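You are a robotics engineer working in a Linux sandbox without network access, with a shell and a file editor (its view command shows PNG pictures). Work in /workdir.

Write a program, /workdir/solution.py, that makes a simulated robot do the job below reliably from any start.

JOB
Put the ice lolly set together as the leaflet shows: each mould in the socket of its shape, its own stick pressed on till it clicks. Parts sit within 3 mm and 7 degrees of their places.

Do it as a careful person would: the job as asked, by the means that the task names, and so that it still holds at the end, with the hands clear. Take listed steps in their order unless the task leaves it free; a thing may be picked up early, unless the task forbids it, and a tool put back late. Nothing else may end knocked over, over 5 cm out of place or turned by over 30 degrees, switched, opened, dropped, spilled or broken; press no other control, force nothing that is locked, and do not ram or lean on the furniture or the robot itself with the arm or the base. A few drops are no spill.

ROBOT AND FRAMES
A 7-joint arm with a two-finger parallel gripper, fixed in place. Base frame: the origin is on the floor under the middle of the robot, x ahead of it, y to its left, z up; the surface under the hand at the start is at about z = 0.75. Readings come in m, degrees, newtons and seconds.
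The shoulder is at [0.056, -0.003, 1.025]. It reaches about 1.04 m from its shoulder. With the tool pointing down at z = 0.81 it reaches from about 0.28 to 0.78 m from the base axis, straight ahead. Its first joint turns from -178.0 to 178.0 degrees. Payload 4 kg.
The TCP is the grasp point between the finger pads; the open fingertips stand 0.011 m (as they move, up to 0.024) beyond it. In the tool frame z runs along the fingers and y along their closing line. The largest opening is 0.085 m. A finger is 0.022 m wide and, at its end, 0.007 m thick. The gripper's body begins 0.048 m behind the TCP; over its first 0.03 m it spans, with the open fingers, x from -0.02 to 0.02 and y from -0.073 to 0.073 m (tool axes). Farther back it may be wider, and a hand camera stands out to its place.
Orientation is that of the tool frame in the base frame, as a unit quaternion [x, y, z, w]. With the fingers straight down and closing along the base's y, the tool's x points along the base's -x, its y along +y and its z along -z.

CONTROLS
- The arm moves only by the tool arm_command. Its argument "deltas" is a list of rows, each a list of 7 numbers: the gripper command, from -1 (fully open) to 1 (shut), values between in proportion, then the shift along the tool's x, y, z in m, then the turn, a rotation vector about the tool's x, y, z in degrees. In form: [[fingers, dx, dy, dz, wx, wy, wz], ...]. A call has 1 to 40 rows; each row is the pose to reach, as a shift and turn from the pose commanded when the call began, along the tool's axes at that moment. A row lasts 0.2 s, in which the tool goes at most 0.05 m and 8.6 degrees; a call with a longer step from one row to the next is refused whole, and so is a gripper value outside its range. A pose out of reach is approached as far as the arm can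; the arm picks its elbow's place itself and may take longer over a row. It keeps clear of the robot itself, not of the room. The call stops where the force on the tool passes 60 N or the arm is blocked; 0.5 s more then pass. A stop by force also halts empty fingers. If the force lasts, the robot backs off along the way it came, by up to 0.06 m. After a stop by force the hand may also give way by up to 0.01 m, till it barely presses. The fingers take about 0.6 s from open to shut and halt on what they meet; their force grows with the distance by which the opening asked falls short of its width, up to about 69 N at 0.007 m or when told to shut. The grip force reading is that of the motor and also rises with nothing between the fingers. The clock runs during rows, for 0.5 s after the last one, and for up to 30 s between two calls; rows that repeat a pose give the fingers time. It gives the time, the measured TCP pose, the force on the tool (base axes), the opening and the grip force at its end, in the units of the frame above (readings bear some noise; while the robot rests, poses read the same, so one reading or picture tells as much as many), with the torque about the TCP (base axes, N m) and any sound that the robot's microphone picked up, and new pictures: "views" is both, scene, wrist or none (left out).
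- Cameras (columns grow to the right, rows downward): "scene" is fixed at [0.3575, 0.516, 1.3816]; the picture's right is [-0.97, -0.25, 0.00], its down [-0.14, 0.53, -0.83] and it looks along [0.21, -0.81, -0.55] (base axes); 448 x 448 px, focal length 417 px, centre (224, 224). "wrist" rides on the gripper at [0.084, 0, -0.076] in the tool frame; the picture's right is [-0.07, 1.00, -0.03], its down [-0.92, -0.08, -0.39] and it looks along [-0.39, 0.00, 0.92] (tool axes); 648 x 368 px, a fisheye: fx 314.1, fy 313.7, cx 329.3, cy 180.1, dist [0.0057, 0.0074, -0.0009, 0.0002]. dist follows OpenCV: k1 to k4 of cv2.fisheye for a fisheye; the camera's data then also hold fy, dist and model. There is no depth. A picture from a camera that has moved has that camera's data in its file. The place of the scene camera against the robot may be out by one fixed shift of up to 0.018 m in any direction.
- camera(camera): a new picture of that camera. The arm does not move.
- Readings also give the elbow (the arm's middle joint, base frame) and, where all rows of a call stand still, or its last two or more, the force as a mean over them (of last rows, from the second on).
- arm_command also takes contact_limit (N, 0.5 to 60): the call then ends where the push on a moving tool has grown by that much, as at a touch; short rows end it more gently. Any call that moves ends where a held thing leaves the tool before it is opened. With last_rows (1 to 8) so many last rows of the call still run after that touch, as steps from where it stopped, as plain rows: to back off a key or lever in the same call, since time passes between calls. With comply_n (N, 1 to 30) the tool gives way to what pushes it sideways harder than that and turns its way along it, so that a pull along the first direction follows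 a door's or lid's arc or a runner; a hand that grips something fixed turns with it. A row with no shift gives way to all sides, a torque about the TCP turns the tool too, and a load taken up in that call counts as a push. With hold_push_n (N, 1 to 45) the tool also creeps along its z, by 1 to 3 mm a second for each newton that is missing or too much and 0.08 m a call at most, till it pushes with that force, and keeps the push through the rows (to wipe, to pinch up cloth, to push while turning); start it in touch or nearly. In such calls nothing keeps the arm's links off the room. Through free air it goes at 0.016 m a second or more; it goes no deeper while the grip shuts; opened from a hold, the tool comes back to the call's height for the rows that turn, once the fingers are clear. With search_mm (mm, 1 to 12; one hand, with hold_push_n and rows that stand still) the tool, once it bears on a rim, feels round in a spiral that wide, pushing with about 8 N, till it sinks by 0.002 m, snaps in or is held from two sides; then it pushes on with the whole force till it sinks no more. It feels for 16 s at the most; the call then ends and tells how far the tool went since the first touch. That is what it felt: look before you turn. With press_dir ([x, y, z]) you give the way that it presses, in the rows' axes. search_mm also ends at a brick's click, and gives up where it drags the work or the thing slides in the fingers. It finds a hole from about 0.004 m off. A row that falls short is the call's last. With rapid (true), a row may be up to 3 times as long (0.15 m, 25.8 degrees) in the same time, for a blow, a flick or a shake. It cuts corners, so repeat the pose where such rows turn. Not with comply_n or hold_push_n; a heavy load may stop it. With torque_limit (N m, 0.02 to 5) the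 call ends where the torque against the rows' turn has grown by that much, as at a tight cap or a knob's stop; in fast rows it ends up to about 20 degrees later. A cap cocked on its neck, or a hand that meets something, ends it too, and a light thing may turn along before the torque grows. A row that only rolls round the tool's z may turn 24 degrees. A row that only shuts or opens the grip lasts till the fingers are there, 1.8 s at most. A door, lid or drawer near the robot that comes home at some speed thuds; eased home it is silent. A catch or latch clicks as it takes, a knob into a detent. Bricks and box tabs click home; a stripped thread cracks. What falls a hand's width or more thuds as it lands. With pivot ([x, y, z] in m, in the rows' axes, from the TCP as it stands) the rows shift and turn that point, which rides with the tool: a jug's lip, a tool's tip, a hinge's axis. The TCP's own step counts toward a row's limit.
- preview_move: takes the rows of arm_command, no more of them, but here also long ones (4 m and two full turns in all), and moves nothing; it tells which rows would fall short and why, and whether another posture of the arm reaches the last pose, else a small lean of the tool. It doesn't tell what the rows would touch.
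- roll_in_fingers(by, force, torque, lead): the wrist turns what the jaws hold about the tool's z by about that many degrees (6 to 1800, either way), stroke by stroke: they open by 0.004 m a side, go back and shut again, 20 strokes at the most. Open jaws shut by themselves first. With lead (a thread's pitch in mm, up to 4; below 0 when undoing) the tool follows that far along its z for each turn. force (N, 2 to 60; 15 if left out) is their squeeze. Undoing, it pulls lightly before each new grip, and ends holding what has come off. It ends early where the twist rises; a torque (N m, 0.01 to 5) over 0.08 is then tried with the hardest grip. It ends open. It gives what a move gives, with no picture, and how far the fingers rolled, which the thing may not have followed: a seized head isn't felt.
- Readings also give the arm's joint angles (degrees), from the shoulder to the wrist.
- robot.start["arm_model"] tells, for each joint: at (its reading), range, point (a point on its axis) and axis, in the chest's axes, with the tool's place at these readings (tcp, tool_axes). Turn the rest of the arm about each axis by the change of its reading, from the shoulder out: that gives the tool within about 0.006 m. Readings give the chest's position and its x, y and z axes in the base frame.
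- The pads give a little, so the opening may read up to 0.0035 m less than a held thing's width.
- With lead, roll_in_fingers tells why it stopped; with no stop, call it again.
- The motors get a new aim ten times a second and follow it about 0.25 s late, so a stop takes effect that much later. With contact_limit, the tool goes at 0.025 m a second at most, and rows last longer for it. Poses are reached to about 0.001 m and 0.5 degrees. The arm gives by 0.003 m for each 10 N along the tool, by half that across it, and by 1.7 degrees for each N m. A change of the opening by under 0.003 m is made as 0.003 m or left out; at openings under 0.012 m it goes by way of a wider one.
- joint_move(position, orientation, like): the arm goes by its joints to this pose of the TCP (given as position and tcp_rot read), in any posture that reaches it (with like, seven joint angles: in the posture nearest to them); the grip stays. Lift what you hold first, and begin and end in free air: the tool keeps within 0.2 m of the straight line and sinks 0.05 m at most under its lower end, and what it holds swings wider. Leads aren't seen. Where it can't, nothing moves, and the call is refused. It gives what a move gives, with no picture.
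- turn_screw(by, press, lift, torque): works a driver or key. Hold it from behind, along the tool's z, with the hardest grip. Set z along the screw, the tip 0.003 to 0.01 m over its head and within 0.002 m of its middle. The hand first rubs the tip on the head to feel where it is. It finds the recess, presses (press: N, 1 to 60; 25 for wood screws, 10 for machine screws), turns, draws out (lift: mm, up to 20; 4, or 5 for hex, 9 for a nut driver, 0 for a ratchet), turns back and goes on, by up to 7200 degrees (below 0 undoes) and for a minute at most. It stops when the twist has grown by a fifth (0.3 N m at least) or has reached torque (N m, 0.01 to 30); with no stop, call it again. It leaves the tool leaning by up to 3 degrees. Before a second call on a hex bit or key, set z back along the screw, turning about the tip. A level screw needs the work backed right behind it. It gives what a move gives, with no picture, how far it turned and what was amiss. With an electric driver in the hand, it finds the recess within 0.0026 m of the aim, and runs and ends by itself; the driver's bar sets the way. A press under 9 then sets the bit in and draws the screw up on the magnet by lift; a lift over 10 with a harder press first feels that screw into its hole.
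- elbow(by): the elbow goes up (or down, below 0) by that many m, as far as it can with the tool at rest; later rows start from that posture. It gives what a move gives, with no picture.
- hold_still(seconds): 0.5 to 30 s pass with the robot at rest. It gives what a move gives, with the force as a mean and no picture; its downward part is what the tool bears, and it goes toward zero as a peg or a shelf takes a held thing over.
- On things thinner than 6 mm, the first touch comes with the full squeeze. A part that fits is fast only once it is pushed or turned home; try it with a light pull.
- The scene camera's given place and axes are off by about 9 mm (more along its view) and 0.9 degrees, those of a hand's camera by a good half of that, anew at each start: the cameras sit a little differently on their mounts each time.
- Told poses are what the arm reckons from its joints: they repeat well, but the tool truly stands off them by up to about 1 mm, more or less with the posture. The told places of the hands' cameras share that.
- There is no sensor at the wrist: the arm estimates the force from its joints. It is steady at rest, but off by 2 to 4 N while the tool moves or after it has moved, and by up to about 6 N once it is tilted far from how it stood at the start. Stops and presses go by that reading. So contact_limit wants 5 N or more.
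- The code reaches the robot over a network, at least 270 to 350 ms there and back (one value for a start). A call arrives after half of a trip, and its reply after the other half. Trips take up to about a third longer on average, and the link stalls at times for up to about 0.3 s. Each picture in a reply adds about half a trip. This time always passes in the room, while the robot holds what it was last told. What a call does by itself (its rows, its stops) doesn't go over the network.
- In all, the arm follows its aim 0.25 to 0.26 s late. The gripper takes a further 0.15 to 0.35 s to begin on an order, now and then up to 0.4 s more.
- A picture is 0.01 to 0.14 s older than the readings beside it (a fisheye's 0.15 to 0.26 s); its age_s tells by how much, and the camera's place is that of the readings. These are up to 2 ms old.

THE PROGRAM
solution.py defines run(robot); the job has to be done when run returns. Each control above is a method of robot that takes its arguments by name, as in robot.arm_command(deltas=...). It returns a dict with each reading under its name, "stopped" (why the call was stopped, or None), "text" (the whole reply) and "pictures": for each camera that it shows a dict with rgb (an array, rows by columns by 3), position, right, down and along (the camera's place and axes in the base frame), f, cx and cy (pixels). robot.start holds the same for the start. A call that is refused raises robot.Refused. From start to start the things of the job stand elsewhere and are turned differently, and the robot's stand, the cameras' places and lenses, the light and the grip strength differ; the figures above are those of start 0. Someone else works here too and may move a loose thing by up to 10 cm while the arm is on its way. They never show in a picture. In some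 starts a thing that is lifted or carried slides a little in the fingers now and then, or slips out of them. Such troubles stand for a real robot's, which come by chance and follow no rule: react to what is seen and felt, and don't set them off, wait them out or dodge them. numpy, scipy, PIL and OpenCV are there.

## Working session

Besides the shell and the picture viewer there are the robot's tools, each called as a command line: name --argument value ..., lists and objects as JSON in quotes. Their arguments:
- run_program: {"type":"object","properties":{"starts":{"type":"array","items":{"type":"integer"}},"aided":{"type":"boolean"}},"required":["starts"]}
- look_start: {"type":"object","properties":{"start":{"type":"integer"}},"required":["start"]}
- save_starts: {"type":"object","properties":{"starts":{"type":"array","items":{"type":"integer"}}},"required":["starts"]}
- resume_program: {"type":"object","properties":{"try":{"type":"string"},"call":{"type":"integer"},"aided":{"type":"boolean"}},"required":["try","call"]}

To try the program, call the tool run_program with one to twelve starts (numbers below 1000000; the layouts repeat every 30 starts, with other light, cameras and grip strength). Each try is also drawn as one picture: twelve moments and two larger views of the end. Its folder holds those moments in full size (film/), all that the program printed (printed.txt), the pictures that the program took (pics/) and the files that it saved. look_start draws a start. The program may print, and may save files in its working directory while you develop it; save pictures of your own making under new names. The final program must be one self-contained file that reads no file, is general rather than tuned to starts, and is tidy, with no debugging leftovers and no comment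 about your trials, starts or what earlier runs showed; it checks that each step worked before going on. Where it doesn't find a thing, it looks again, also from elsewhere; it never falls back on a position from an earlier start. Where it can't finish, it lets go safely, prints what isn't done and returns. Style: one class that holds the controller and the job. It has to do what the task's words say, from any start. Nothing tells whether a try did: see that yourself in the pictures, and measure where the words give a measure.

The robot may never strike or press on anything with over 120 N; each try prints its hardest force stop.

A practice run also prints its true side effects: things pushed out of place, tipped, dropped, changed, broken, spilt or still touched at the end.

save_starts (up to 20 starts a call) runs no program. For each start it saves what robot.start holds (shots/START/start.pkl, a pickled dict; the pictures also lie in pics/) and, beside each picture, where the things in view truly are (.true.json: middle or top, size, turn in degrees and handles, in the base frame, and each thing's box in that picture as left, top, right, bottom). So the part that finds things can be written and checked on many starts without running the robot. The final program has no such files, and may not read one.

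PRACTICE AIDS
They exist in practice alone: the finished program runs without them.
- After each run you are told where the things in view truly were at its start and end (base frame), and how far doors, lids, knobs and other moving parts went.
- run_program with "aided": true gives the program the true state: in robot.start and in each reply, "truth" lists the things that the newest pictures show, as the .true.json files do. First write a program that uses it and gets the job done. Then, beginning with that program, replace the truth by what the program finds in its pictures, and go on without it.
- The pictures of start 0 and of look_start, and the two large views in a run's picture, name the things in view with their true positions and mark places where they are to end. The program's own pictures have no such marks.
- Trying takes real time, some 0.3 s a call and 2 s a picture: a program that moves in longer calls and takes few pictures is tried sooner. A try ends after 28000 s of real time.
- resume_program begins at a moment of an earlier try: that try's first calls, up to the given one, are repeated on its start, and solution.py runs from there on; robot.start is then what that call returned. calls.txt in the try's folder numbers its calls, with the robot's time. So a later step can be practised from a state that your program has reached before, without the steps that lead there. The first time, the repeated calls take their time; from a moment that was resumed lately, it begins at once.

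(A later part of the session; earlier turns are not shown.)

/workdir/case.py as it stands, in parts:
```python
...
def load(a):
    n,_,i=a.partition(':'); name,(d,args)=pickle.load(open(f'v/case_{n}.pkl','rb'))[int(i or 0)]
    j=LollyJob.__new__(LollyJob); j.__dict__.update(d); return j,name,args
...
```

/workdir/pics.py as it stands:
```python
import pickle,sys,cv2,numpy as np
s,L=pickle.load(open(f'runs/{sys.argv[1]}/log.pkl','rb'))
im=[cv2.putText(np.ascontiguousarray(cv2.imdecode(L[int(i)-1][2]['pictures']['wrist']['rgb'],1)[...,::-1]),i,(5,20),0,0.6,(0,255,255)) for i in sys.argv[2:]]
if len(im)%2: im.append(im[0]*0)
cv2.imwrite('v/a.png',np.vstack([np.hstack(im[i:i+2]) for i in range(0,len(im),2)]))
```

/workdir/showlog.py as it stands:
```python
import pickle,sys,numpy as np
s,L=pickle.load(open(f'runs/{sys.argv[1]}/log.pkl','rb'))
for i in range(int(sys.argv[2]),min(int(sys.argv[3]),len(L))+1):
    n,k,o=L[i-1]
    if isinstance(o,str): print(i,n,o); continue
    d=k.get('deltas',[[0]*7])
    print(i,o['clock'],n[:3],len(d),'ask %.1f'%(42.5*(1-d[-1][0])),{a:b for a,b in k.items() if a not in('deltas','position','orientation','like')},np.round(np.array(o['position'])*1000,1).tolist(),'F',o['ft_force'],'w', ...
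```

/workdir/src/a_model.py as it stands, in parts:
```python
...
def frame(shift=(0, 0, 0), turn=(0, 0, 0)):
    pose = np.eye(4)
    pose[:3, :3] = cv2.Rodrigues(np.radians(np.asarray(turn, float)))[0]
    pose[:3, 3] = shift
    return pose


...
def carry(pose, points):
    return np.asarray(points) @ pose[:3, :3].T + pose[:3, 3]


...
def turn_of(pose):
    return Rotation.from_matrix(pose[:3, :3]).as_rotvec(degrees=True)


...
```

```bash
cd /workdir && for r in 013_start1 013_start2; do echo; grep -E "==|!! [^p]|!! pick|push_home|#[0-9]+ (stopped in row [0-9]+: the [^f]|None)|REFUSED" runs/$r/printed.txt | head -42 | cut -c1-150; done
```

```text
== mould hexagon call 40 clock 82.6 at [634.4  90.8 852.8] tilt 1
   push_home True off [ 0.2  0.3 -0.9] F [-1.3, -0.4, -0.1] q [ -5.  42.  41.  97. -32.  52.  -5.]
== mould flat call 64 clock 144.6 at [510.3  35.6 852.7] tilt 0
   push_home True off [ 0.  -0.7  0. ] F [-1.9, 0.6, 0.0] q [-33.  40. -18.  91.  19.  52.  66.]
== mould square call 87 clock 192.4 at [679.5   2.6 853. ] tilt 0
   #96 stopped in row 6: the held thing left the tool; the commanded pose is now the measured one thud [-0.5, 0.3, -0.5] 0.0232
== mould square call 126 clock 266.2 at [665.5  77.4 790.7] tilt 94
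   push_home True off [ 0.7 -0.1  0.5] F [-1.7, -2.1, 0.7] q [ 9. 54.  8. 74. 30. 76. 38.]
== mould triangle call 150 clock 330.0 at [593.5   5.2 852.4] tilt 0
   push_home False off [ 1.4 -0.2 26.6] F [-0.9, -0.7, -0.1] q [-11.  30.  22. 104. -13.  47. -24.]
   push_home True off [-0.   0.1  0.1] F [-0.8, -0.7, 0.8] q [-12.  32.  20. 107. -14.  42. -23.]
== mould round call 181 clock 393.0 at [546.2 122.1 852.9] tilt 0
   push_home True off [ 0.1 -0.3 -4.3] F [-1.8, 0.0, 6.3] q [ -4.  35.  20. 103. -15.  44. -46.]
== stick hexagon call 204 clock 442.8 at [ 617.3 -431.8  865.7] tilt 1
   push_home True off [ 0.2 -0.1  1.1] F [-2.5, -1.6, 2.8] q [ -4.  32.  27. 103.  -3.  39. -49.]
== stick flat call 224 clock 483.7 at [ 536.4 -402.6  866.3] tilt 1
   push_home True off [-0.  -0.   1.8] F [-0.7, -0.1, 1.7] q [-24.  36.   0.  88.  -1.  56.  39.]
== stick square call 245 clock 526.8 at [ 447.4 -400.7  866.6] tilt 1
   push_home True off [ 0.  -0.2  1.5] F [-1.1, -0.4, 1.1] q [-15.  37.   3.  86.  -2.  57.  16.]
== stick triangle call 265 clock 567.0 at [ 543.4 -497.2  866.5] tilt 1
  !! take_stock #303 the stand is not in sight
  !! take_stock #340 the stand is not in sight
  !! take_stock #370 the stand is not in sight
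== stick triangle call 400 clock 828.3 at [ 543.2 -497.2  866.9] tilt 1
  !! take_stock #439 the stand is not in sight
  !! take_stock #475 the stand is not in sight
  !! take_stock #505 the stand is not in sight

== mould hexagon call 40 clock 90.1 at [ 441.6 -601.5  858.5] tilt 0
   push_home True off [ 0.2 -0.   1.7] F [0.1, -0.6, 3.3] q [ -6.  48.  28.  77. -16.  47. -29.]
== mould flat call 61 clock 144.1 at [ 559.  -499.9  858.7] tilt 0
   push_home True off [-0.4  0.4 -2. ] F [0.0, -0.3, 2.9] q [-31.  39.   3.  94. -17.  35.  44.]
== mould square call 82 clock 190.4 at [ 362.9 -520.3  858.4] tilt 0
   push_home True off [ 0.3 -0.1  0.3] F [0.1, -0.6, 2.8] q [-16.  41.  27.  91. -22.  54. -42.]
== mould triangle call 103 clock 236.7 at [ 457.4 -494.2  859.1] tilt 1
   push_home False off [ 0.7 -0.6 30.4] F [-0.5, -0.4, 1.3] q [-30.  49.   8.  64. -11.  63.  38.]
   push_home True off [0.2 0.1 1.1] F [1.5, 1.0, 3.5] q [-30.  51.   8.  66. -10.  60.  37.]
== mould round call 134 clock 302.9 at [ 548.2 -606.8  858.1] tilt 1
   push_home False off [-0.2 -0.  27.8] F [0.6, 0.2, 1.4] q [-64.  40. -20.  99. -31.  30.  83.]
== mould round call 313 clock 700.7 at [ 547.2 -607.2  857.9] tilt 0
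   push_home False off [ 0.9  0.2 28.5] F [0.5, 0.2, 2.7] q [-16.  34.  10. 104.  43.  27. -83.]
   push_home True off [ 0.7 -0.6 -1.6] F [0.6, 0.2, 0.9] q [-56.  42. -15.  97. -19.  29.  69.]
== stick hexagon call 403 clock 911.1 at [506.1   3.2 872.6] tilt 0
   push_home False off [ 1.4 -0.2  5.2] F [0.9, -0.3, 3.1] q [-24.  48.   2.  63.  -0.  64.  -9.]
== stick hexagon call 570 clock 1287.7 at [ 415.5 -490.3 1190.3] tilt 21
   #571 None thud [0.1, -1.9, 1.2] 0.0348
  !! pick #571 it is not between the fingers
  !! take_stock #659 the arm did not get there (None)
  !! take_stock #663 the arm did not get there (None)
```

```bash
cd /workdir && awk '/== mould triangle call 150/,/== stick flat/' runs/013_start1/printed.txt | cut -c1-165 | sed 's/the force on the tool changed.*the ro*//'; python3 showlog.py 013_start1 162 181; python3 pics.py 013_start1 160 162 171 181 195 204 && cp v/a.png v/b.png
```

```text
== mould triangle call 150 clock 330.0 at [593.5   5.2 852.4] tilt 0
   choose_grip tilt 0 cost 0.0 q [ 0. 41.  0. 84.  0. 55. 18.] t0.3
   measure #152 mould [1.0] d [ 8.4 -2.9 -0.3] [ 0.2 -0.4 -0.6] err [-0.8 -1.5 -0.4] tilt 0.6/0
   measure #154 mould [0.97] d [0.1 0.4 0.3] [ 0.  -0.1  0. ] err [-0.6 -1.1 -0.1] tilt 0.7/0
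   pick w 28.8/29.3 F 29.9 q [ 1. 37.  2. 78. -2. 64. 19.]
   measure #161 mould* [0.93] d [-0.5 -0.1 -1.8] [1.7 0.6 0.7] err [-1.3  1.4 -2.4] tilt 1.8/1
   measure_stand #161 [1.0] d [1.  0.9] 0.4
   measure #163 mould* [0.95] d [ 0.2 -0.4  1.5] [-0.1 -0.1 -1. ] err [-1.3  1.4 -0.8] tilt 0.3/1
   measure_stand #163 [0.97] d [-0.2 -0.1] -0.1
   #167 stopped in row 11:  None [-0.9, -0.7, -0.1] 0.0288
   push_home False off [ 1.4 -0.2 26.6] F [-0.9, -0.7, -0.1] q [-11.  30.  22. 104. -13.  47. -24.]
   measure #170 mould* [0.91] d [ 0.1  0.1 -0.6] [0.1 0.1 0.9] err [-1.8  1.2 -1.4] tilt 0.2/1
   measure_stand #170 [1.0] d [ 0.2 -0.1] -0.1
   measure #172 mould* [0.96] d [-0.1 -0.5  0.8] [-0.1  0.1 -1.1] err [-1.2  1.2 -0.5] tilt 0.3/1
   measure_stand #172 [0.97] d [-0.2 -0. ] -0.1
   #177 stopped in row 9:  None [-0.8, -0.7, 0.8] 0.0288
   push_home True off [-0.   0.1  0.1] F [-0.8, -0.7, 0.8] q [-12.  32.  20. 107. -14.  42. -23.]
   measure #181 mould [0.49, 0.48] d [0. 0. 0.] [0. 0. 0.] err [ -4.2  -3.3 -61.1] tilt 0.2/2
   place ok
== mould round call 181 clock 393.0 at [546.2 122.1 852.9] tilt 0
   choose_grip tilt 0 cost 0.0 q [14. 37.  0. 91.  0. 51. 31.] t0.6
   measure #184 mould [1.0] d [ 9.6 -2.8 -0.9] [ 0.6 -0.5  0.7] err [ 0.2 -0.3 -0.5] tilt 0.9/0
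   measure #186 mould [1.0] d [0.3 0.2 0.6] [-0.2  0.2 -0.8] err [ 0.3 -0.2  0.1] tilt 0.6/0
   pick w 32.1/33.5 F 29.4 q [ 8. 34. -8. 85.  4. 61. 29.]
   measure #193 mould* [0.93] d [ 0.  -0.6 -0.5] [ 1.4  0.2 -1.3] err [-0.2 -0.  -0.3] tilt 1.3/1
   measure_stand #193 [1.0] d [1.9 1.1] -0.0
   measure #195 mould* [0.79, 0.79] d [-0.1  0.6 -0.5] [-0.4 -0.3  0.9] err [-0.3  0.8 -0.5] tilt 0.4/1
   measure_stand #195 [0.99] d [0. 0.] 0.0
   push_home True off [ 0.1 -0.3 -4.3] F [-1.8, 0.0, 6.3] q [ -4.  35.  20. 103. -15.  44. -46.]
   measure #204 mould [0.57, 0.57] d [0. 0. 0.] [-0.  0. -0.] err [-0.3  1.1 -4.5] tilt 0.0/0
   place ok
== stick hexagon call 204 clock 442.8 at [ 617.3 -431.8  865.7] tilt 1
   choose_grip tilt 15 cost 0.5 q [-38.  52.   0.  59.   2.  54.   3.] t0.6
   measure #206 stick [1.0] d [0.1 0.2 1.6] [-0.1  0.1 -0.3] err [-0.6  0.4 -0.4] tilt 1.2/0
   measure #208 stick [1.0] d [-0.2  0.8 -0.7] [-1.1 -0.1  0. ] err [-0.7  0.3 -1.1] tilt 0.1/0
   pick w 14.4/14.9 F 37.2 q [-33.  49.  12.  56. -12.  61.   7.]
   measure #214 stick* [0.98] d [-0.6 -0.2 -0. ] [ 0.8 -0.6  1.1] err [-0.1  0.8 -1.5] tilt 0.7/0
   measure #214 mould [0.83, 0.95] d [-0.7 -0.4 -0.6] [ 2.3  2.4 -0.5] err [-1.4  1.2 -1.6] tilt 2.0/0
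   measure #216 stick* [1.0] d [ 0.3  0.  -0.3] [-0.2 -0.1 -1.4] err [-0.   0.3 -1.3] tilt 0.1/0
   measure #216 mould [1.0] d [-0.  -0.1  0.1] [2.5 0.1 0.1] err [-1.5  2.7 -1.5] tilt 4.0/0
   #220 stopped in row 12:  snap [-2.5, -1.6, 2.8] 0.0144
   push_home True off [ 0.2 -0.1  1.1] F [-2.5, -1.6, 2.8] q [ -4.  32.  27. 103.  -3.  39. -49.]
   measure #224 stick [1.0] d [-0.7  0.4 -0.5] [-0.4 -0.1  0.1] err [-0.8  0.2 -2.2] tilt 0.4/0
   place ok
== stick flat call 224 clock 483.7 at [ 536.4 -402.6  866.3] tilt 1
162 356.4 arm 4 ask 22.3 {} [452.8, -200.7, 914.1] F [0.0, -1.3, -0.1] w 0.0288 29.3  
163 357.4 arm 1 ask 22.3 {'views': 'wrist'} [452.8, -200.7, 914.2] F [-0.1, -1.3, -0.1] w 0.0288 29.5  
164 359.1 arm 3 ask 22.3 {} [451.6, -199.8, 902.9] F [-1.5, -0.9, -0.5] w 0.0288 29.5  
165 361.3 arm 7 ask 22.3 {'contact_limit': 9} [451.8, -198.7, 877.6] F [-0.8, -1.6, 0.7] w 0.0288 29.4  
166 362.6 arm 2 ask 22.3 {} [452.6, -200.1, 876.4] F [-0.7, -1.0, 0.2] w 0.0288 29.6  
167 365.6 arm 20 ask 22.3 {'contact_limit': 9} [453.4, -199.8, 867.4] F [-0.9, -0.7, -0.1] w 0.0288 29.2 stopped in row 11: the force on the tool changed b 
168 367.9 arm 7 ask 22.3 {} [453.2, -199.8, 926.9] F [-1.7, -0.2, -0.9] w 0.0288 29.1  
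169 370.7 arm 10 ask 22.3 {} [451.2, -199.4, 961.3] F [-1.6, -0.2, 0.2] w 0.0288 29.0  
170 371.7 arm 1 ask 22.3 {'views': 'wrist'} [451.2, -199.4, 961.2] F [-1.5, -0.3, 0.2] w 0.0288 29.7  
171 373.5 arm 4 ask 22.3 {} [452.1, -200.0, 913.5] F [-1.7, -0.3, 0.0] w 0.0288 29.1  
172 374.5 arm 1 ask 22.3 {'views': 'wrist'} [452.0, -200.0, 913.3] F [-1.9, -0.3, -0.1] w 0.0288 29.2  
173 376.2 arm 3 ask 22.3 {} [452.2, -199.1, 902.8] F [-0.7, -0.7, 0.3] w 0.0288 28.7  
174 378.4 arm 7 ask 22.3 {'contact_limit': 9} [451.9, -199.2, 877.3] F [-0.7, -0.1, 1.0] w 0.0288 29.1  
175 379.6 arm 2 ask 22.3 {} [452.2, -199.2, 875.1] F [-0.6, -0.3, 1.0] w 0.0288 28.8  
176 384.4 arm 20 ask 22.3 {'contact_limit': 9} [451.8, -199.4, 846.1] F [-0.7, -1.0, 0.7] w 0.0288 28.9  
177 387.1 arm 10 ask 22.3 {'contact_limit': 9} [451.9, -199.1, 840.7] F [-0.8, -0.7, 0.8] w 0.0288 29.1 stopped in row 9: the force on the tool changed by 
178 388.3 arm 2 ask 22.3 {} [451.9, -199.1, 840.7] F [-0.8, -0.6, 0.7] w 0.0288 29.4  
179 390.1 arm 4 ask 38.8 {} [451.9, -199.1, 840.7] F [-0.7, -0.9, -0.4] w 0.0388 0.2  
180 392.0 arm 5 ask 38.8 {} [451.9, -197.5, 901.0] F [-0.5, -1.0, 0.8] w 0.0388 0.1  
181 393.0 arm 1 ask 38.8 {'views': 'wrist'} [451.8, -197.4, 900.6] F [-0.6, -1.1, 0.7] w 0.0388 0.1  Traceback (most recent call last):
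  File "/workdir/pics.py", line 3, in <module>
    im=[cv2.putText(np.ascontiguousarray(cv2.imdecode(L[int(i)-1][2]['pictures']['wrist']['rgb'],1)[...,::-1]),i,(5,20),0,0.6,(0,255,255)) for i in sys.argv[2:]]
                                                      ~~~~~~~~~~~~~~~~~~~~~~~~~~^^^^^^^^^
KeyError: 'wrist'
```

```bash
cd /workdir && python3 pics.py 013_start1 163 172 181 193 195 204 && cp v/a.png v/b.png; python3 showlog.py 013_start1 127 140
```

```text
127 280.0 arm 20 ask 47.7 {} [586.3, -10.2, 1191.0] F [-3.6, -1.7, 1.4] w 0.048 0.0  
128 285.1 arm 20 ask 47.7 {} [657.1, 162.9, 860.2] F [-3.8, -2.0, 1.4] w 0.048 0.0  
129 286.1 arm 1 ask 47.7 {} [657.1, 162.8, 860.2] F [-3.8, -1.8, 1.8] w 0.048 0.1  
130 287.1 arm 1 ask 47.7 {'views': 'wrist'} [657.1, 162.8, 860.1] F [-3.9, -1.9, 1.7] w 0.048 0.0  
131 288.9 arm 4 ask 47.7 {} [661.9, 119.8, 829.8] F [-2.6, -2.4, 2.6] w 0.048 0.0  
132 290.0 arm 1 ask 47.7 {'views': 'wrist'} [661.9, 119.9, 830.0] F [-2.6, -2.5, 2.6] w 0.048 0.0  
133 291.6 arm 3 ask 47.7 {} [662.8, 113.4, 824.0] F [-1.8, -1.8, 2.5] w 0.048 0.1  
134 294.4 arm 10 ask 47.7 {'contact_limit': 9} [665.0, 87.8, 805.0] F [-3.3, 1.4, 4.0] w 0.048 0.0  
135 296.7 arm 4 ask 22.7 {} [664.7, 86.1, 806.2] F [-7.0, -1.1, 6.4] w 0.0304 43.9  
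136 298.7 arm 6 ask 22.7 {} [665.1, 86.2, 862.2] F [-4.6, -1.5, 1.8] w 0.0304 43.1  
137 303.6 arm 20 ask 22.7 {} [603.9, -46.4, 991.1] F [-4.0, -1.1, -0.1] w 0.0304 43.4  
138 307.4 arm 15 ask 22.7 {} [560.7, -141.0, 964.9] F [-1.0, -1.3, -1.8] w 0.0304 43.7  
139 308.4 arm 1 ask 22.7 {'views': 'wrist'} [560.7, -141.0, 965.1] F [-1.0, -1.3, -1.7] w 0.0304 43.4  
140 310.3 arm 4 ask 22.7 {} [558.6, -137.7, 920.6] F [-2.6, -2.1, -0.2] w 0.0304 43.4  
```

View /workdir/v/b.png

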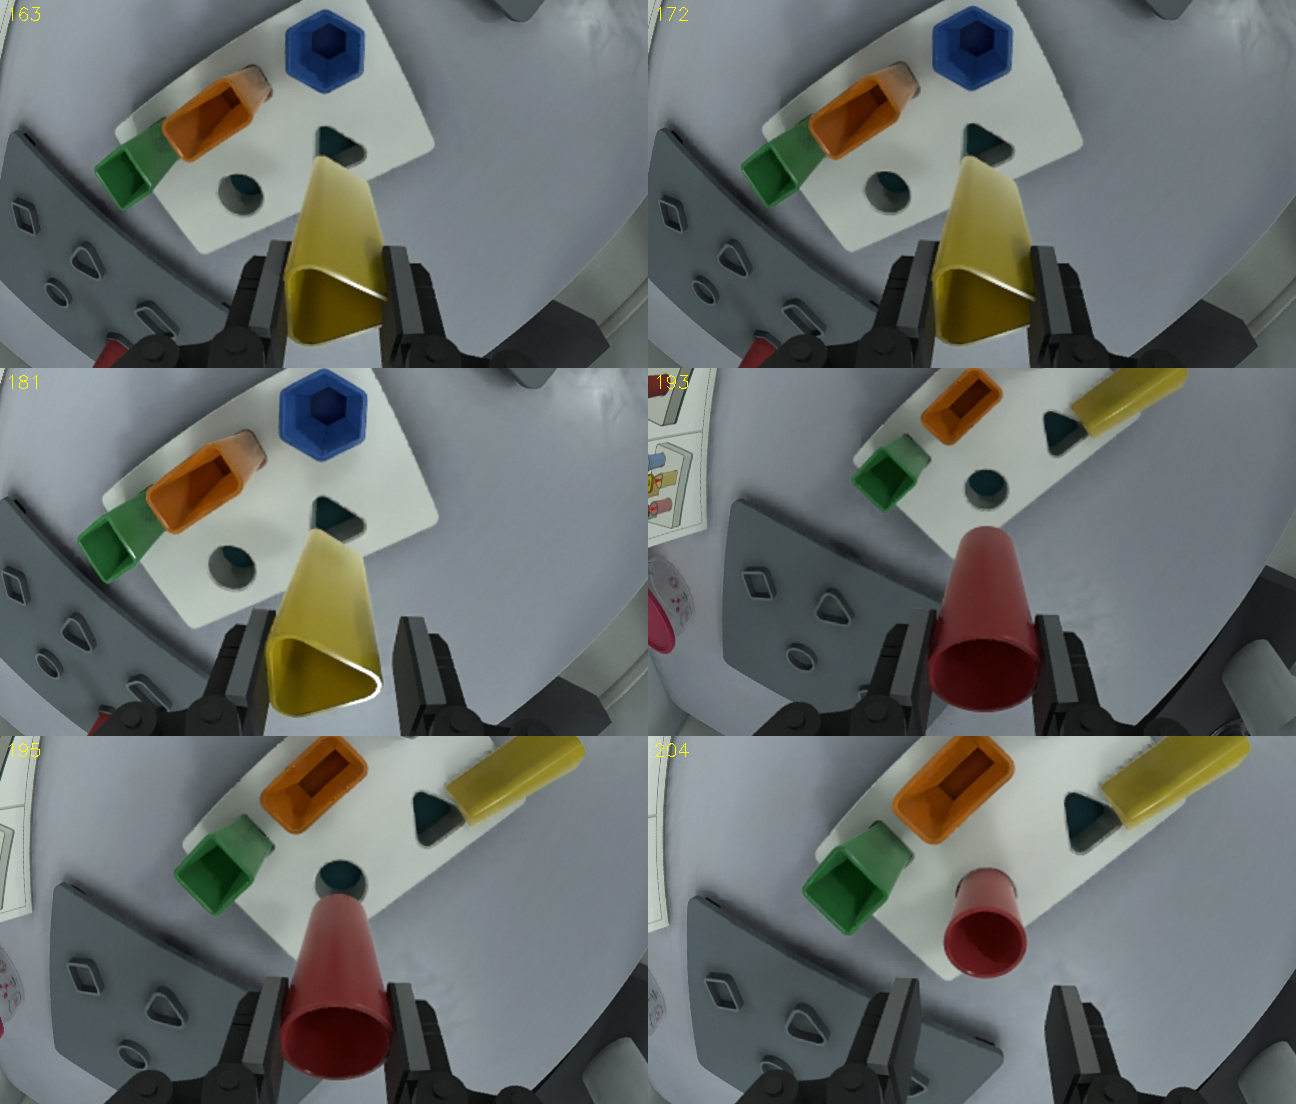

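```bash
cd /workdir && cat > solution.py <<'E'
import numpy as np, cv2
def run(robot):
    ims=[]
    def go(w,d=(0,0,0),n=3):
        r=robot.arm_command(deltas=[[1-w/42.5,*[x/1000*min(1,(i+1)/(n-1)) for x in d],0,0,0] for i in range(n)],views='wrist')
        T={t['name']:t for t in r['truth']}
        print(w,d,r['position'],r['ft_force'],r['gripper_width'],r['gripper_force'],[(T[k]['centre'],T[k]['yaw'],T[k]['tilt']) for k in ('triangle lolly mould','lolly stand') if k in T],r['stopped'])
        ims.append(cv2.resize(r['pictures']['wrist']['rgb'][168:,230:440,::-1],None,fx=2,fy=2))
    go(22.3); go(32); go(38.8); go(38.8,n=10); go(38.8,(0,0,-8)); go(48); go(56); go(56,(0,0,-12))
    cv2.imwrite('z.png',np.vstack([np.hstack(ims[:4]),np.hstack(ims[4:])]))
E
```

```text
(no output)
```

resume_program --try "013_start1" --call 178 --aided true

```text
start 1: the program ran to its end; ended at 404 s after 8 calls; force stops 0; side effects: the hand isn't clear of lolly triangle; picture: runs/014_start1/film.png
truly, at the start (base frame, m): lolly stand middle [0.494, -0.188, 0.77], turned -124.0 degrees; round lolly mould middle [0.547, 0.123, 0.813], turned 122.0 degrees; square lolly mould middle [0.68, 0.003, 0.813], turned -64.0 degrees; flat lolly mould middle [0.511, 0.036, 0.813], turned 146.0 degrees; hexagon lolly mould middle [0.635, 0.091, 0.813], turned -5.0 degrees; triangle lolly mould middle [0.595, 0.007, 0.813], turned -41.0 degrees; round lolly stick middle [0.45, -0.494, 0.823], turned -97.0 degrees; square lolly stick middle [0.448, -0.4, 0.823], turned -122.0 degrees; flat lolly stick middle [0.537, -0.402, 0.823], turned -57.0 degrees; hexagon lolly stick middle [0.618, -0.431, 0.823], turned -82.0 degrees; triangle lolly stick middle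 [0.544, -0.496, 0.823], turned -117.0 degrees; stick board middle [0.518, -0.474, 0.788], turned -97.0 degrees; porridge oats box middle [0.241, -0.723, 0.856], turned -31.0 degrees
truly, at the end (base frame, m): lolly stand middle [0.498, -0.187, 0.77], turned -123.0 degrees; round lolly mould middle [0.556, 0.12, 0.813], turned 122.0 degrees; square lolly mould middle [0.554, -0.151, 0.798], turned 56.0 degrees; flat lolly mould middle [0.521, -0.201, 0.798], turned -121.0 degrees; hexagon lolly mould middle [0.489, -0.252, 0.798], turned -62.0 degrees; triangle lolly mould middle [0.456, -0.198, 0.798], turned -123.0 degrees; round lolly stick middle [0.45, -0.494, 0.823], turned -97.0 degrees; square lolly stick middle [0.448, -0.4, 0.823], turned -122.0 degrees; hexagon lolly stick middle [0.618, -0.431, 0.823], turned -82.0 degrees; stick board middle [0.518, -0.474, 0.788], turned -97.0 degrees; mould board middle [0.611, 0.077, 0.768], turned -104.0 degrees; lolly leaflet middle [0.855, -0.249, 0.887], turned -94.0 degrees
truly, parts that move: kitchen scale tare button slides from 0 (shut) to 2 (open) mm: -0 at the start, -0 to -0 on the way, -0 at the end
22.3 (0, 0, 0) [0.4519, -0.1992, 0.8406] [-0.8, -0.5, 0.6] 0.0288 29.1 [([0.454, -0.2, 0.798], -123.0, 1), ([0.498, -0.188, 0.77], -123.0, 0)] None
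32 (0, 0, 0) [0.4519, -0.1991, 0.8406] [-0.5, -0.6, 0.6] 0.0316 0.0 [([0.455, -0.198, 0.798], -123.0, 0), ([0.498, -0.187, 0.77], -123.0, 0)] None
38.8 (0, 0, 0) [0.4519, -0.1991, 0.8406] [-0.4, -0.7, 0.8] 0.0388 0.1 [([0.456, -0.198, 0.798], -123.0, 0), ([0.498, -0.187, 0.77], -123.0, 0)] None
38.8 (0, 0, 0) [0.4519, -0.1991, 0.8406] [-0.4, -0.6, 0.7] 0.0388 0.0 [([0.456, -0.198, 0.798], -123.0, 0), ([0.498, -0.187, 0.77], -123.0, 0)] None
38.8 (0, 0, -8) [0.4522, -0.1992, 0.8488] [-0.3, -1.4, 0.3] 0.0388 0.1 [([0.456, -0.198, 0.798], -123.0, 0), ([0.498, -0.187, 0.77], -123.0, 0)] None
48 (0, 0, 0) [0.4522, -0.1991, 0.8485] [-0.4, -1.3, 0.2] 0.0476 0.1 [([0.456, -0.198, 0.798], -123.0, 0), ([0.498, -0.187, 0.77], -123.0, 0)] None
56 (0, 0, 0) [0.4522, -0.1991, 0.8485] [-0.3, -1.3, 0.3] 0.0568 0.1 [([0.456, -0.198, 0.798], -123.0, 0), ([0.498, -0.187, 0.77], -123.0, 0)] None
56 (0, 0, -12) [0.4515, -0.1987, 0.8608] [-0.2, -0.4, -0.4] 0.0568 0.0 [([0.456, -0.198, 0.798], -123.0, 0), ([0.498, -0.187, 0.77], -123.0, 0)] None
```

```bash
cd /workdir && sed -i 's/^    go(22.3); go(32).*/    go(38.8,n=4); go(38.8,(0,0,-12),n=2); go(38.8,(0,0,-10),n=2); go(38.8,(0,0,22),n=4); go(48); go(56); go(56,(0,0,-12)); go(56,(0,0,-30))/' solution.py
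```

```text
(no output)
```

resume_program --try "013_start1" --call 178 --aided true

```text
start 1: the program ran to its end; ended at 402 s after 8 calls; force stops 0; side effects: none; picture: runs/015_start1/film.png
truly, at the start (base frame, m): lolly stand middle [0.494, -0.188, 0.77], turned -124.0 degrees; round lolly mould middle [0.547, 0.123, 0.813], turned 122.0 degrees; square lolly mould middle [0.68, 0.003, 0.813], turned -64.0 degrees; flat lolly mould middle [0.511, 0.036, 0.813], turned 146.0 degrees; hexagon lolly mould middle [0.635, 0.091, 0.813], turned -5.0 degrees; triangle lolly mould middle [0.595, 0.007, 0.813], turned -41.0 degrees; round lolly stick middle [0.45, -0.494, 0.823], turned -97.0 degrees; square lolly stick middle [0.448, -0.4, 0.823], turned -122.0 degrees; flat lolly stick middle [0.537, -0.402, 0.823], turned -57.0 degrees; hexagon lolly stick middle [0.618, -0.431, 0.823], turned -82.0 degrees; triangle lolly stick middle [0.544, -0.496, 0.823], turned -117.0 degrees; stick board middle [0.518, -0.474, 0.788], turned -97.0 degrees; porridge oats box middle [0.241, -0.723, 0.856], turned -31.0 degrees
truly, at the end (base frame, m): lolly stand middle [0.499, -0.187, 0.77], turned -123.0 degrees; round lolly mould middle [0.556, 0.12, 0.813], turned 122.0 degrees; square lolly mould middle [0.554, -0.151, 0.798], turned 56.0 degrees; flat lolly mould middle [0.521, -0.201, 0.798], turned -121.0 degrees; hexagon lolly mould middle [0.489, -0.252, 0.798], turned -62.0 degrees; triangle lolly mould middle [0.456, -0.198, 0.798], turned -123.0 degrees; round lolly stick middle [0.45, -0.494, 0.823], turned -97.0 degrees; square lolly stick middle [0.448, -0.4, 0.823], turned -122.0 degrees; hexagon lolly stick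 middle [0.618, -0.431, 0.823], turned -82.0 degrees; stick board middle [0.518, -0.474, 0.788], turned -97.0 degrees; mould board middle [0.611, 0.077, 0.768], turned -104.0 degrees; lolly leaflet middle [0.855, -0.249, 0.887], turned -94.0 degrees
38.8 (0, 0, 0) [0.4519, -0.1991, 0.8406] [-0.8, -0.8, -0.3] 0.0388 0.1 [([0.457, -0.198, 0.8], -124.0, 2), ([0.499, -0.186, 0.77], -123.0, 0)] None
38.8 (0, 0, -12) [0.4515, -0.1989, 0.8532] [-0.4, -0.1, -0.8] 0.0388 0.0 [([0.457, -0.197, 0.812], -124.0, 2), ([0.499, -0.186, 0.77], -123.0, 0)] None
38.8 (0, 0, -10) [0.4521, -0.1985, 0.8627] [-1.5, -1.8, 0.7] 0.0388 0.1 [([0.457, -0.197, 0.822], -124.0, 2), ([0.499, -0.186, 0.77], -123.0, 0)] None
38.8 (0, 0, 22) [0.4524, -0.1988, 0.8405] [0.0, -0.2, -0.1] 0.0388 0.1 [([0.456, -0.198, 0.798], -123.0, 0), ([0.499, -0.187, 0.77], -123.0, 0)] None
48 (0, 0, 0) [0.4525, -0.1988, 0.8407] [0.0, -0.2, -0.2] 0.0476 0.0 [([0.456, -0.198, 0.798], -123.0, 0), ([0.499, -0.187, 0.77], -123.0, 0)] None
56 (0, 0, 0) [0.4525, -0.1988, 0.8407] [-0.1, -0.3, -0.1] 0.0568 0.0 [([0.456, -0.198, 0.798], -123.0, 0), ([0.499, -0.187, 0.77], -123.0, 0)] None
56 (0, 0, -12) [0.4521, -0.1989, 0.8527] [0.5, -0.4, -0.4] 0.0568 0.1 [([0.456, -0.198, 0.798], -123.0, 0), ([0.499, -0.187, 0.77], -123.0, 0)] None
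56 (0, 0, -30) [0.4515, -0.1976, 0.8829] [-2.1, -0.2, 0.5] 0.0568 0.1 [([0.456, -0.198, 0.798], -123.0, 0), ([0.499, -0.187, 0.77], -123.0, 0)] None
```

```bash
cd /workdir; cat > aimerr.py <<'E'
import pickle,sys
exec(open('src/a_model.py').read())
np.set_printoptions(suppress=True,linewidth=200,precision=2)
s,L=pickle.load(open(f'runs/{sys.argv[1]}/log.pkl','rb'))
def tool(r): return frame(np.array(r['position'])*1000,Rotation.from_quat(r['tcp_rot']).as_rotvec(degrees=True))
aim=tool(s)
for i,(n,k,o) in enumerate(L,1):
    if isinstance(o,str): continue
    if n!='arm_command' or o['stopped']:
        aim=tool(o)
        if int(sys.argv[2])<=i<=int(sys.argv[3]): print(i,n,o['stopped'])
        continue
    d=np.array(k['deltas'][-1]); new=aim@frame(d[1:4]*1000,d[4:]); T=tool(o)
    if int(sys.argv[2])<=i<=int(sys.argv[3]): print(i,'move',(new-aim)[:3,3].round(),'err',(T-new)[:3,3],turn_of(T@inv(new)),'tip',carry(T,[0,0,85])-carry(new,[0,0,85]),o['tcp_rot'] if i%10==0 else '')
    aim=new
E
python3 aimerr.py 013_start1 4 60 | awk 'NR<8 || NR>32'; python3 aimerr.py 013_start1 160 177
```

```text
4 move [-130.  196.   -1.] err [-0.62  0.34 -0.9 ] [-0.29 -0.   -0.04] tip [-0.64 -0.07 -0.75] 
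5 move [0. 0. 0.] err [-0.52  0.04 -1.  ] [-0.13  0.06  0.02] tip [-0.59 -0.12 -0.96] 
6 move [ 40. 128.   1.] err [-0.64  0.98 -0.82] [-0.1   0.01  0.2 ] tip [-0.57  0.94 -0.79] 
7 move [0. 0. 0.] err [-0.64  0.78 -0.72] [-0.08  0.    0.1 ] tip [-0.6   0.72 -0.69] 
8 move [115.  68.  -1.] err [-0.29  0.26 -0.81] [-0.21  0.06 -0.05] tip [-0.38 -0.05 -0.81] 
9 move [0. 0. 0.] err [-0.49  0.06 -0.71] [-0.21  0.06 -0.05] tip [-0.58 -0.25 -0.71] 
10 move [-53. 124.   0.] err [-0.5   0.61 -0.32] [ 0.22 -0.06 -0.2 ] tip [-0.42  0.79 -0.27] [0.978, 0.015, 0.209, -0.007]
36 move [0. 0. 0.] err [-0.32 -0.46 -0.63] [-0.01 -0.05 -0.19] tip [-0.29 -0.5  -0.62] 
37 move [-17. -27.   8.] err [ 0.11 -0.42 -0.21] [ 0.26  0.03 -0.18] tip [ 0.04 -0.14 -0.27] 
38 move [0. 0. 0.] err [ 0.11 -0.42 -0.31] [ 0.14  0.03 -0.22] tip [ 0.03 -0.32 -0.35] 
39 move [ -8. -32.  -8.] err [-0.22 -0.08 -0.39] [-0.11 -0.08 -0.08] tip [-0.11 -0.27 -0.36] 
40 move [0. 0. 0.] err [-0.22  0.02 -0.39] [-0.11 -0.08 -0.08] tip [-0.11 -0.17 -0.36] [-0.525, 0.844, -0.055, 0.096]
41 move [162. 265.   5.] err [ 0.03  0.14 -1.16] [-0.13 -0.03  0.05] tip [ 0.08 -0.06 -1.16] 
42 move [19. 31.  0.] err [-0.43  0.02 -0.69] [ 0.33 -0.05 -0.01] tip [-0.36  0.5  -0.69] 
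43 move [0. 0. 0.] err [-0.43  0.02 -0.59] [ 0.33 -0.05 -0.13] tip [-0.36  0.5  -0.59] 
44 move [  1.  -1. -53.] err [-0.33  0.66 -0.29] [-0.15  0.1   0.08] tip [-0.47  0.44 -0.29] 
45 move [0. 0. 0.] err [-0.33  0.66  0.01] [-0.15  0.1   0.08] tip [-0.47  0.44  0.01] 
46 move [-0. -0. -9.] err [ 0.04  0.24 -0.38] [-0.34  0.15 -0.1 ] tip [-0.18 -0.27 -0.39] 
47 move [  0.   1. -34.] err [-0.27 -0.08 -0.19] [ 0.13  0.24 -0.1 ] tip [-0.63  0.1  -0.19] 
48 move [0. 0. 0.] err [-0.27 -0.08 -0.19] [ 0.13  0.24 -0.1 ] tip [-0.63  0.1  -0.19] 
49 move [-1.  0. 58.] err [-0.27 -0.37 -0.08] [ 0.13  0.24 -0.1 ] tip [-0.63 -0.19 -0.08] 
50 move [-149. -343.   47.] err [-0.35  0.57 -0.52] [-0.03 -0.08  0.14] tip [-0.24  0.52 -0.52] [0.849, -0.528, 0.003, -0.003]
51 move [0. 0. 0.] err [-0.25  0.57 -0.32] [-0.03 -0.08  0.14] tip [-0.14  0.52 -0.32] 
52 move [ -0.  -0. -46.] err [-0.18  0.16 -0.85] [ 0.18 -0.03  0.07] tip [-0.14  0.43 -0.86] 
53 move [0. 0. 0.] err [-0.08  0.06 -0.65] [ 0.18 -0.03  0.07] tip [-0.04  0.33 -0.66] 
54 move [ -0.   0. -10.] err [ 0.06 -0.01 -0.77] [-0.08 -0.2   0.04] tip [ 0.35 -0.13 -0.77] 
55 move [ -0.   0. -25.] err [-0.51  0.13 -0.7 ] [-0.08 -0.2   0.04] tip [-0.21  0.01 -0.69] 
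56 move [ 1. -0. -2.] err [-0.45  0.01 -0.52] [-0.08 -0.2   0.04] tip [-0.15 -0.11 -0.51] 
57 move [ -0.   0. -30.] err [-0.55  0.17 -1.04] [-0.02 -0.1   0.04] tip [-0.4   0.13 -1.04] 
58 arm_command stopped in row 9: the force on the tool changed by as much as was asked; the commanded pose now lies on the row's line, as far along as the tool got
59 move [-0. -0.  0.] err [ 0.   0.  -0.1] [-0. -0.  0.] tip [ 0.   0.  -0.1] 
60 move [0. 0. 0.] err [ 0.   0.  -0.1] [-0. -0.  0.] tip [ 0.   0.  -0.1] [0.852, -0.524, 0.013, 0.007]
160 move [0. 0. 0.] err [-1.27 -0.   -0.74] [ 0.3  -0.28  0.14] tip [-0.85  0.45 -0.75] [0.852, -0.523, -0.002, 0.002]
161 move [0. 0. 0.] err [-1.27 -0.   -0.74] [ 0.3  -0.28  0.14] tip [-0.85  0.45 -0.75] 
162 move [  2.   0. -47.] err [-0.6  -0.49 -0.93] [ 0.15 -0.18  0.08] tip [-0.34 -0.26 -0.93] 
163 move [0. 0. 0.] err [-0.6  -0.49 -0.83] [ 0.15 -0.18  0.08] tip [-0.34 -0.26 -0.83] 
164 move [ -1.   1. -11.] err [-0.93 -0.66 -0.76] [-0.13 -0.15  0.1 ] tip [-0.7  -0.85 -0.76] 
165 move [  0.   0. -25.] err [-1.02  0.17 -1.  ] [-0.13 -0.15  0.1 ] tip [-0.79 -0.02 -0.99] 
166 move [ 0. -1. -2.] err [-0.37 -0.36 -0.44] [-0.13 -0.15  0.1 ] tip [-0.15 -0.54 -0.43] 
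167 arm_command stopped in row 11: the force on the tool changed by as much as was asked; the commanded pose now lies on the row's line, as far along as the tool got
168 move [ 0.  0. 60.] err [-0.2 -0.  -0.5] [-0.  0. -0.] tip [-0.2 -0.  -0.5] 
169 move [-1.  0. 34.] err [-0.96  0.2  -0.04] [ 0.17 -0.12  0.02] tip [-0.79  0.45 -0.04] 
170 move [0. 0. 0.] err [-0.96  0.2  -0.14] [ 0.07 -0.06  0.02] tip [-0.87  0.31 -0.14] [0.855, -0.519, 0.01, 0.01]
171 move [  1.  -0. -48.] err [-0.84  0.02 -0.07] [0.35 0.06 0.19] tip [-0.92  0.54 -0.08] 
172 move [0. 0. 0.] err [-0.94  0.02 -0.27] [0.45 0.   0.19] tip [-0.93  0.68 -0.29] 
173 move [ -0.   1. -11.] err [-0.66  0.26 -0.07] [ 0.09  0.01 -0.22] tip [-0.69  0.39 -0.07] 
174 move [ -0.  -0. -25.] err [-0.69  0.32 -0.37] [ 0.09  0.01 -0.22] tip [-0.71  0.46 -0.38] 
175 move [ 0. -0. -2.] err [-0.41  0.35 -0.88] [ 0.09  0.01 -0.22] tip [-0.43  0.49 -0.88] 
176 move [  0.  -0. -29.] err [-0.82  0.2  -0.57] [ 0.25  0.05 -0.12] tip [-0.89  0.56 -0.59] 
177 arm_command stopped in row 9: the force on the tool changed by as much as was asked; the commanded pose now lies on the row's line, as far along as the tool got
```

```bash
cd /workdir && awk '/== mould round call 134/,/== mould round call 313/' runs/013_start2/printed.txt | grep -v "mould\*" | cut -c1-165 | sed 's/the force on the tool changed.*the ro*//' | head -24;  awk '/== stick hexagon call 403/,/take_stock/' runs/013_start2/printed.txt | cut -c1-165 | sed 's/the force on the tool changed.*the ro*//' | head -14; python3 showlog.py 013_start2 416 421;  python3 showlog.py 013_start2 657 660; python3 -c "
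import pickle
s,L=pickle.load(open('runs/013_start2/log.pkl','rb'))
for i in list(range(633,662,2)): print(i+1,L[i][0],L[i][2] if isinstance(L[i][2],str) else L[i][2]['joint angles'])"
```

```text
== mould round call 134 clock 302.9 at [ 548.2 -606.8  858.1] tilt 1
   choose_grip tilt 25 cost 1.3 q [-50.  57.   0.  54.   4.  44.  -9.] t0.6
   measure #136 mould [1.0] d [-0.2  0.   0.7] [-0.   0.2 -0.1] err [-1.   0.5  0.7] tilt 0.5/0
   measure #138 mould [1.0] d [-0.  -0.3 -0.9] [-1.1  0.2  0.3] err [-1.2 -0.7 -0.2] tilt 0.7/0
   pick w 37.2/38.2 F 33.2 q [-42.  54.  21.  52. -18.  51.   2.]
   measure_stand #144 [0.87] d [-0.7 -0. ] -0.0
   measure_stand #146 [0.64] d [0. 0.] -0.0
   measure_stand #174 [1.0] d [-0.5 -1.4] 0.0
   take_stock #174 stand [ 559.  -303.6  779.9] [ 0.  -0.  -2.4] k 1.062 parts 10 rm:1.00/11 hs:1.00/0 ss:0.98/1 ts:0.97/0 fs:0.99/1 rs:1.00/0
   measure_stand #177 [0.87] d [-0.4  0.5] -0.0
   measure_stand #179 [0.59] d [0. 0.] 0.0
   measure_stand #206 [1.0] d [-1.6 -1.2] -0.0
   take_stock #206 stand [ 559.  -303.7  779.9] [-0.   0.  -2.3] k 1.062 parts 10 rm:1.00/12 rs:1.00/1 ss:0.97/1 hs:0.99/1 ts:1.00/0 fs:0.97/0
   measure_stand #208 [0.91] d [-0.9  0.4] -0.0
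   measure_stand #210 [0.64] d [0. 0.] 0.0
   measure_stand #237 [1.0] d [-1.4 -0.7] -0.0
   take_stock #237 stand [ 559.  -303.2  779.9] [ 0.  -0.  -2.3] k 1.062 parts 10 rm:1.00/2 rs:0.98/1 ts:0.97/0 ss:0.98/1 fs:0.98/0 hs:1.00/1
   measure_stand #240 [0.88] d [ 0.2 -0.5] 0.0
   measure_stand #242 [0.73] d [ 0.1 -0. ] 0.0
   #246 stopped in row 10:  None [0.6, 0.2, 1.4] 0.0364
   push_home False off [-0.2 -0.  27.8] F [0.6, 0.2, 1.4] q [-64.  40. -20.  99. -31.  30.  83.]
   measure_stand #249 [0.0] d [0. 0.] -0.0
   measure_stand #276 [1.0] d [-1.9  0.5] -0.0
   take_stock #276 stand [ 559.4 -303.9  779.9] [ 0.  -0.  -3.4] k 1.062 parts 10 rm:1.00/11 ss:0.97/1 hs:1.00/1 ts:0.97/0 fs:1.00/0 rs:0.97/1
== stick hexagon call 403 clock 911.1 at [506.1   3.2 872.6] tilt 0
   choose_grip tilt 5 cost 0.1 q [  3.  29.   0. 104.   6.  46. -68.] t0.7
   measure #406 stick [1.0] d [-0.5  0.3  1.5] [-0.5 -0.1 -0.8] err [-0.4 -0.7 -0.9] tilt 0.2/0
   measure #408 stick [1.0] d [-0.  -0.2 -0.6] [0.3 0.  0.2] err [-0.5 -0.7 -1.5] tilt 0.1/0
   pick w 16.4/17.0 F 47.7 q [  8.  24.   6.  99.   2.  55. -65.]
   measure #414 stick* [1.0] d [-0.6  0.5 -1.2] [ 0.5 -0.2  0.2] err [-1.1 -0.3 -2.7] tilt 0.7/0
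   measure #414 mould [0.84, 0.96] d [-2.7  1.9 -8.3] [-0.4  2.3 -3.2] err [-4.4  1.1 -9.8] tilt 2.3/0
   measure #416 stick* [1.0] d [-0.7  0.1  0.2] [ 0.  -0.3  0. ] err [-1.1  0.2 -3.5] tilt 0.2/1
   measure #416 mould [0.8, 0.82] d [ 1.1 -0.9  3.2] [0.6 1.  1.3] err [-4.1  0.5 -6.6] tilt 3.3/0
   #420 stopped in row 12:  snap [0.9, -0.3, 3.1] 0.0164
   push_home False off [ 1.4 -0.2  5.2] F [0.9, -0.3, 3.1] q [-24.  48.   2.  63.  -0.  64.  -9.]
   measure #423 stick* [0.66, 0.67] d [-1.3  0.4 -1.1] [-0.6 -1.4  0. ] err [-0.8  0.7 -4.3] tilt 1.6/0
   measure #423 mould [0.01, 0.26] d [0. 0. 0.] [-0.  0. -0.] err [  -4.1    0.5 -122.6] tilt 3.3/0
   measure #426 stick* [0.66, 0.28] d [ 0.2 -1.4  1. ] [1.  1.2 1. ] err [-0.5 -0.6 -3.8] tilt 20.0/20
416 940.0 arm 1 ask 7.0 {'views': 'wrist'} [625.3, -272.8, 949.7] F [0.2, 0.7, 0.6] w 0.0164 47.6  
417 941.8 arm 3 ask 7.0 {} [626.9, -274.1, 943.9] F [0.6, 1.0, 0.6] w 0.0164 47.5  
418 945.0 arm 11 ask 7.0 {'contact_limit': 9} [626.5, -274.0, 894.8] F [-1.1, 0.5, 2.2] w 0.0164 46.8  
419 946.3 arm 2 ask 7.0 {} [627.6, -273.5, 893.1] F [-0.5, -0.3, 2.5] w 0.0164 46.6  
420 949.6 arm 15 ask 7.0 {'contact_limit': 9} [628.2, -274.1, 886.5] F [0.9, -0.3, 3.1] w 0.0164 47.1 stopped in row 12: the force on the tool changed b snap
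421 952.0 arm 7 ask 7.0 {} [626.4, -274.1, 945.8] F [-0.3, 0.0, 0.9] w 0.0164 47.4  
657 1478.5 arm 7 ask 70.8 {} [555.5, -199.8, 1189.1] F [1.1, 1.0, 0.5] w 0.0709 0.0  
658 1479.6 arm 1 ask 70.8 {'views': 'wrist'} [555.7, -199.6, 1189.0] F [0.9, 1.0, 0.6] w 0.0709 0.1  
659 1481.7 arm 7 ask 70.8 {} [542.6, -317.9, 1189.6] F [-0.5, 0.7, -0.4] w 0.0709 0.2  
660 1483.6 arm 4 ask 82.9 {} [542.7, -317.5, 1189.8] F [-0.3, 0.9, -0.4] w 0.0828 0.1  
634 arm_command [-55.7, 20.6, 12.3, 61.2, -6.1, 71.7, 3.9]
636 arm_command [-62.9, 20.6, 0.3, 60.8, -0.2, 71.5, 0.2]
638 arm_command [-78.5, -20.0, -10.6, 100.0, -8.1, 75.9, 9.8]
640 arm_command [-71.3, -10.5, -25.0, 93.1, -7.7, 73.0, 8.5]
642 arm_command [-84.2, -26.9, -29.8, 99.6, -27.2, 84.0, 34.9]
644 arm_command [-84.5, -23.5, -50.2, 93.0, -31.8, 81.9, 34.3]
646 arm_command [-86.9, -41.5, -31.7, 99.0, -46.7, 107.7, 64.6]
648 arm_command [-84.9, -48.8, -37.4, 93.3, -60.3, 116.5, 66.4]
650 arm_command [-95.2, -44.2, -67.9, 72.2, -67.8, 99.7, 43.3]
652 arm_command [-121.3, -46.6, -76.0, 58.0, -72.6, 99.1, 34.6]
654 arm_command [-125.9, -42.6, -70.2, 72.6, -65.1, 96.9, 42.6]
656 arm_command [-153.0, -45.0, -79.5, 58.0, -69.3, 97.1, 34.1]
658 arm_command [-157.5, -41.6, -71.8, 72.3, -63.4, 95.7, 41.4]
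660 arm_command [-175.3, -38.4, -86.5, 63.9, -58.3, 90.5, 34.2]
662 arm_command [-175.5, -37.0, -84.9, 60.6, -57.9, 93.9, 32.7]
```

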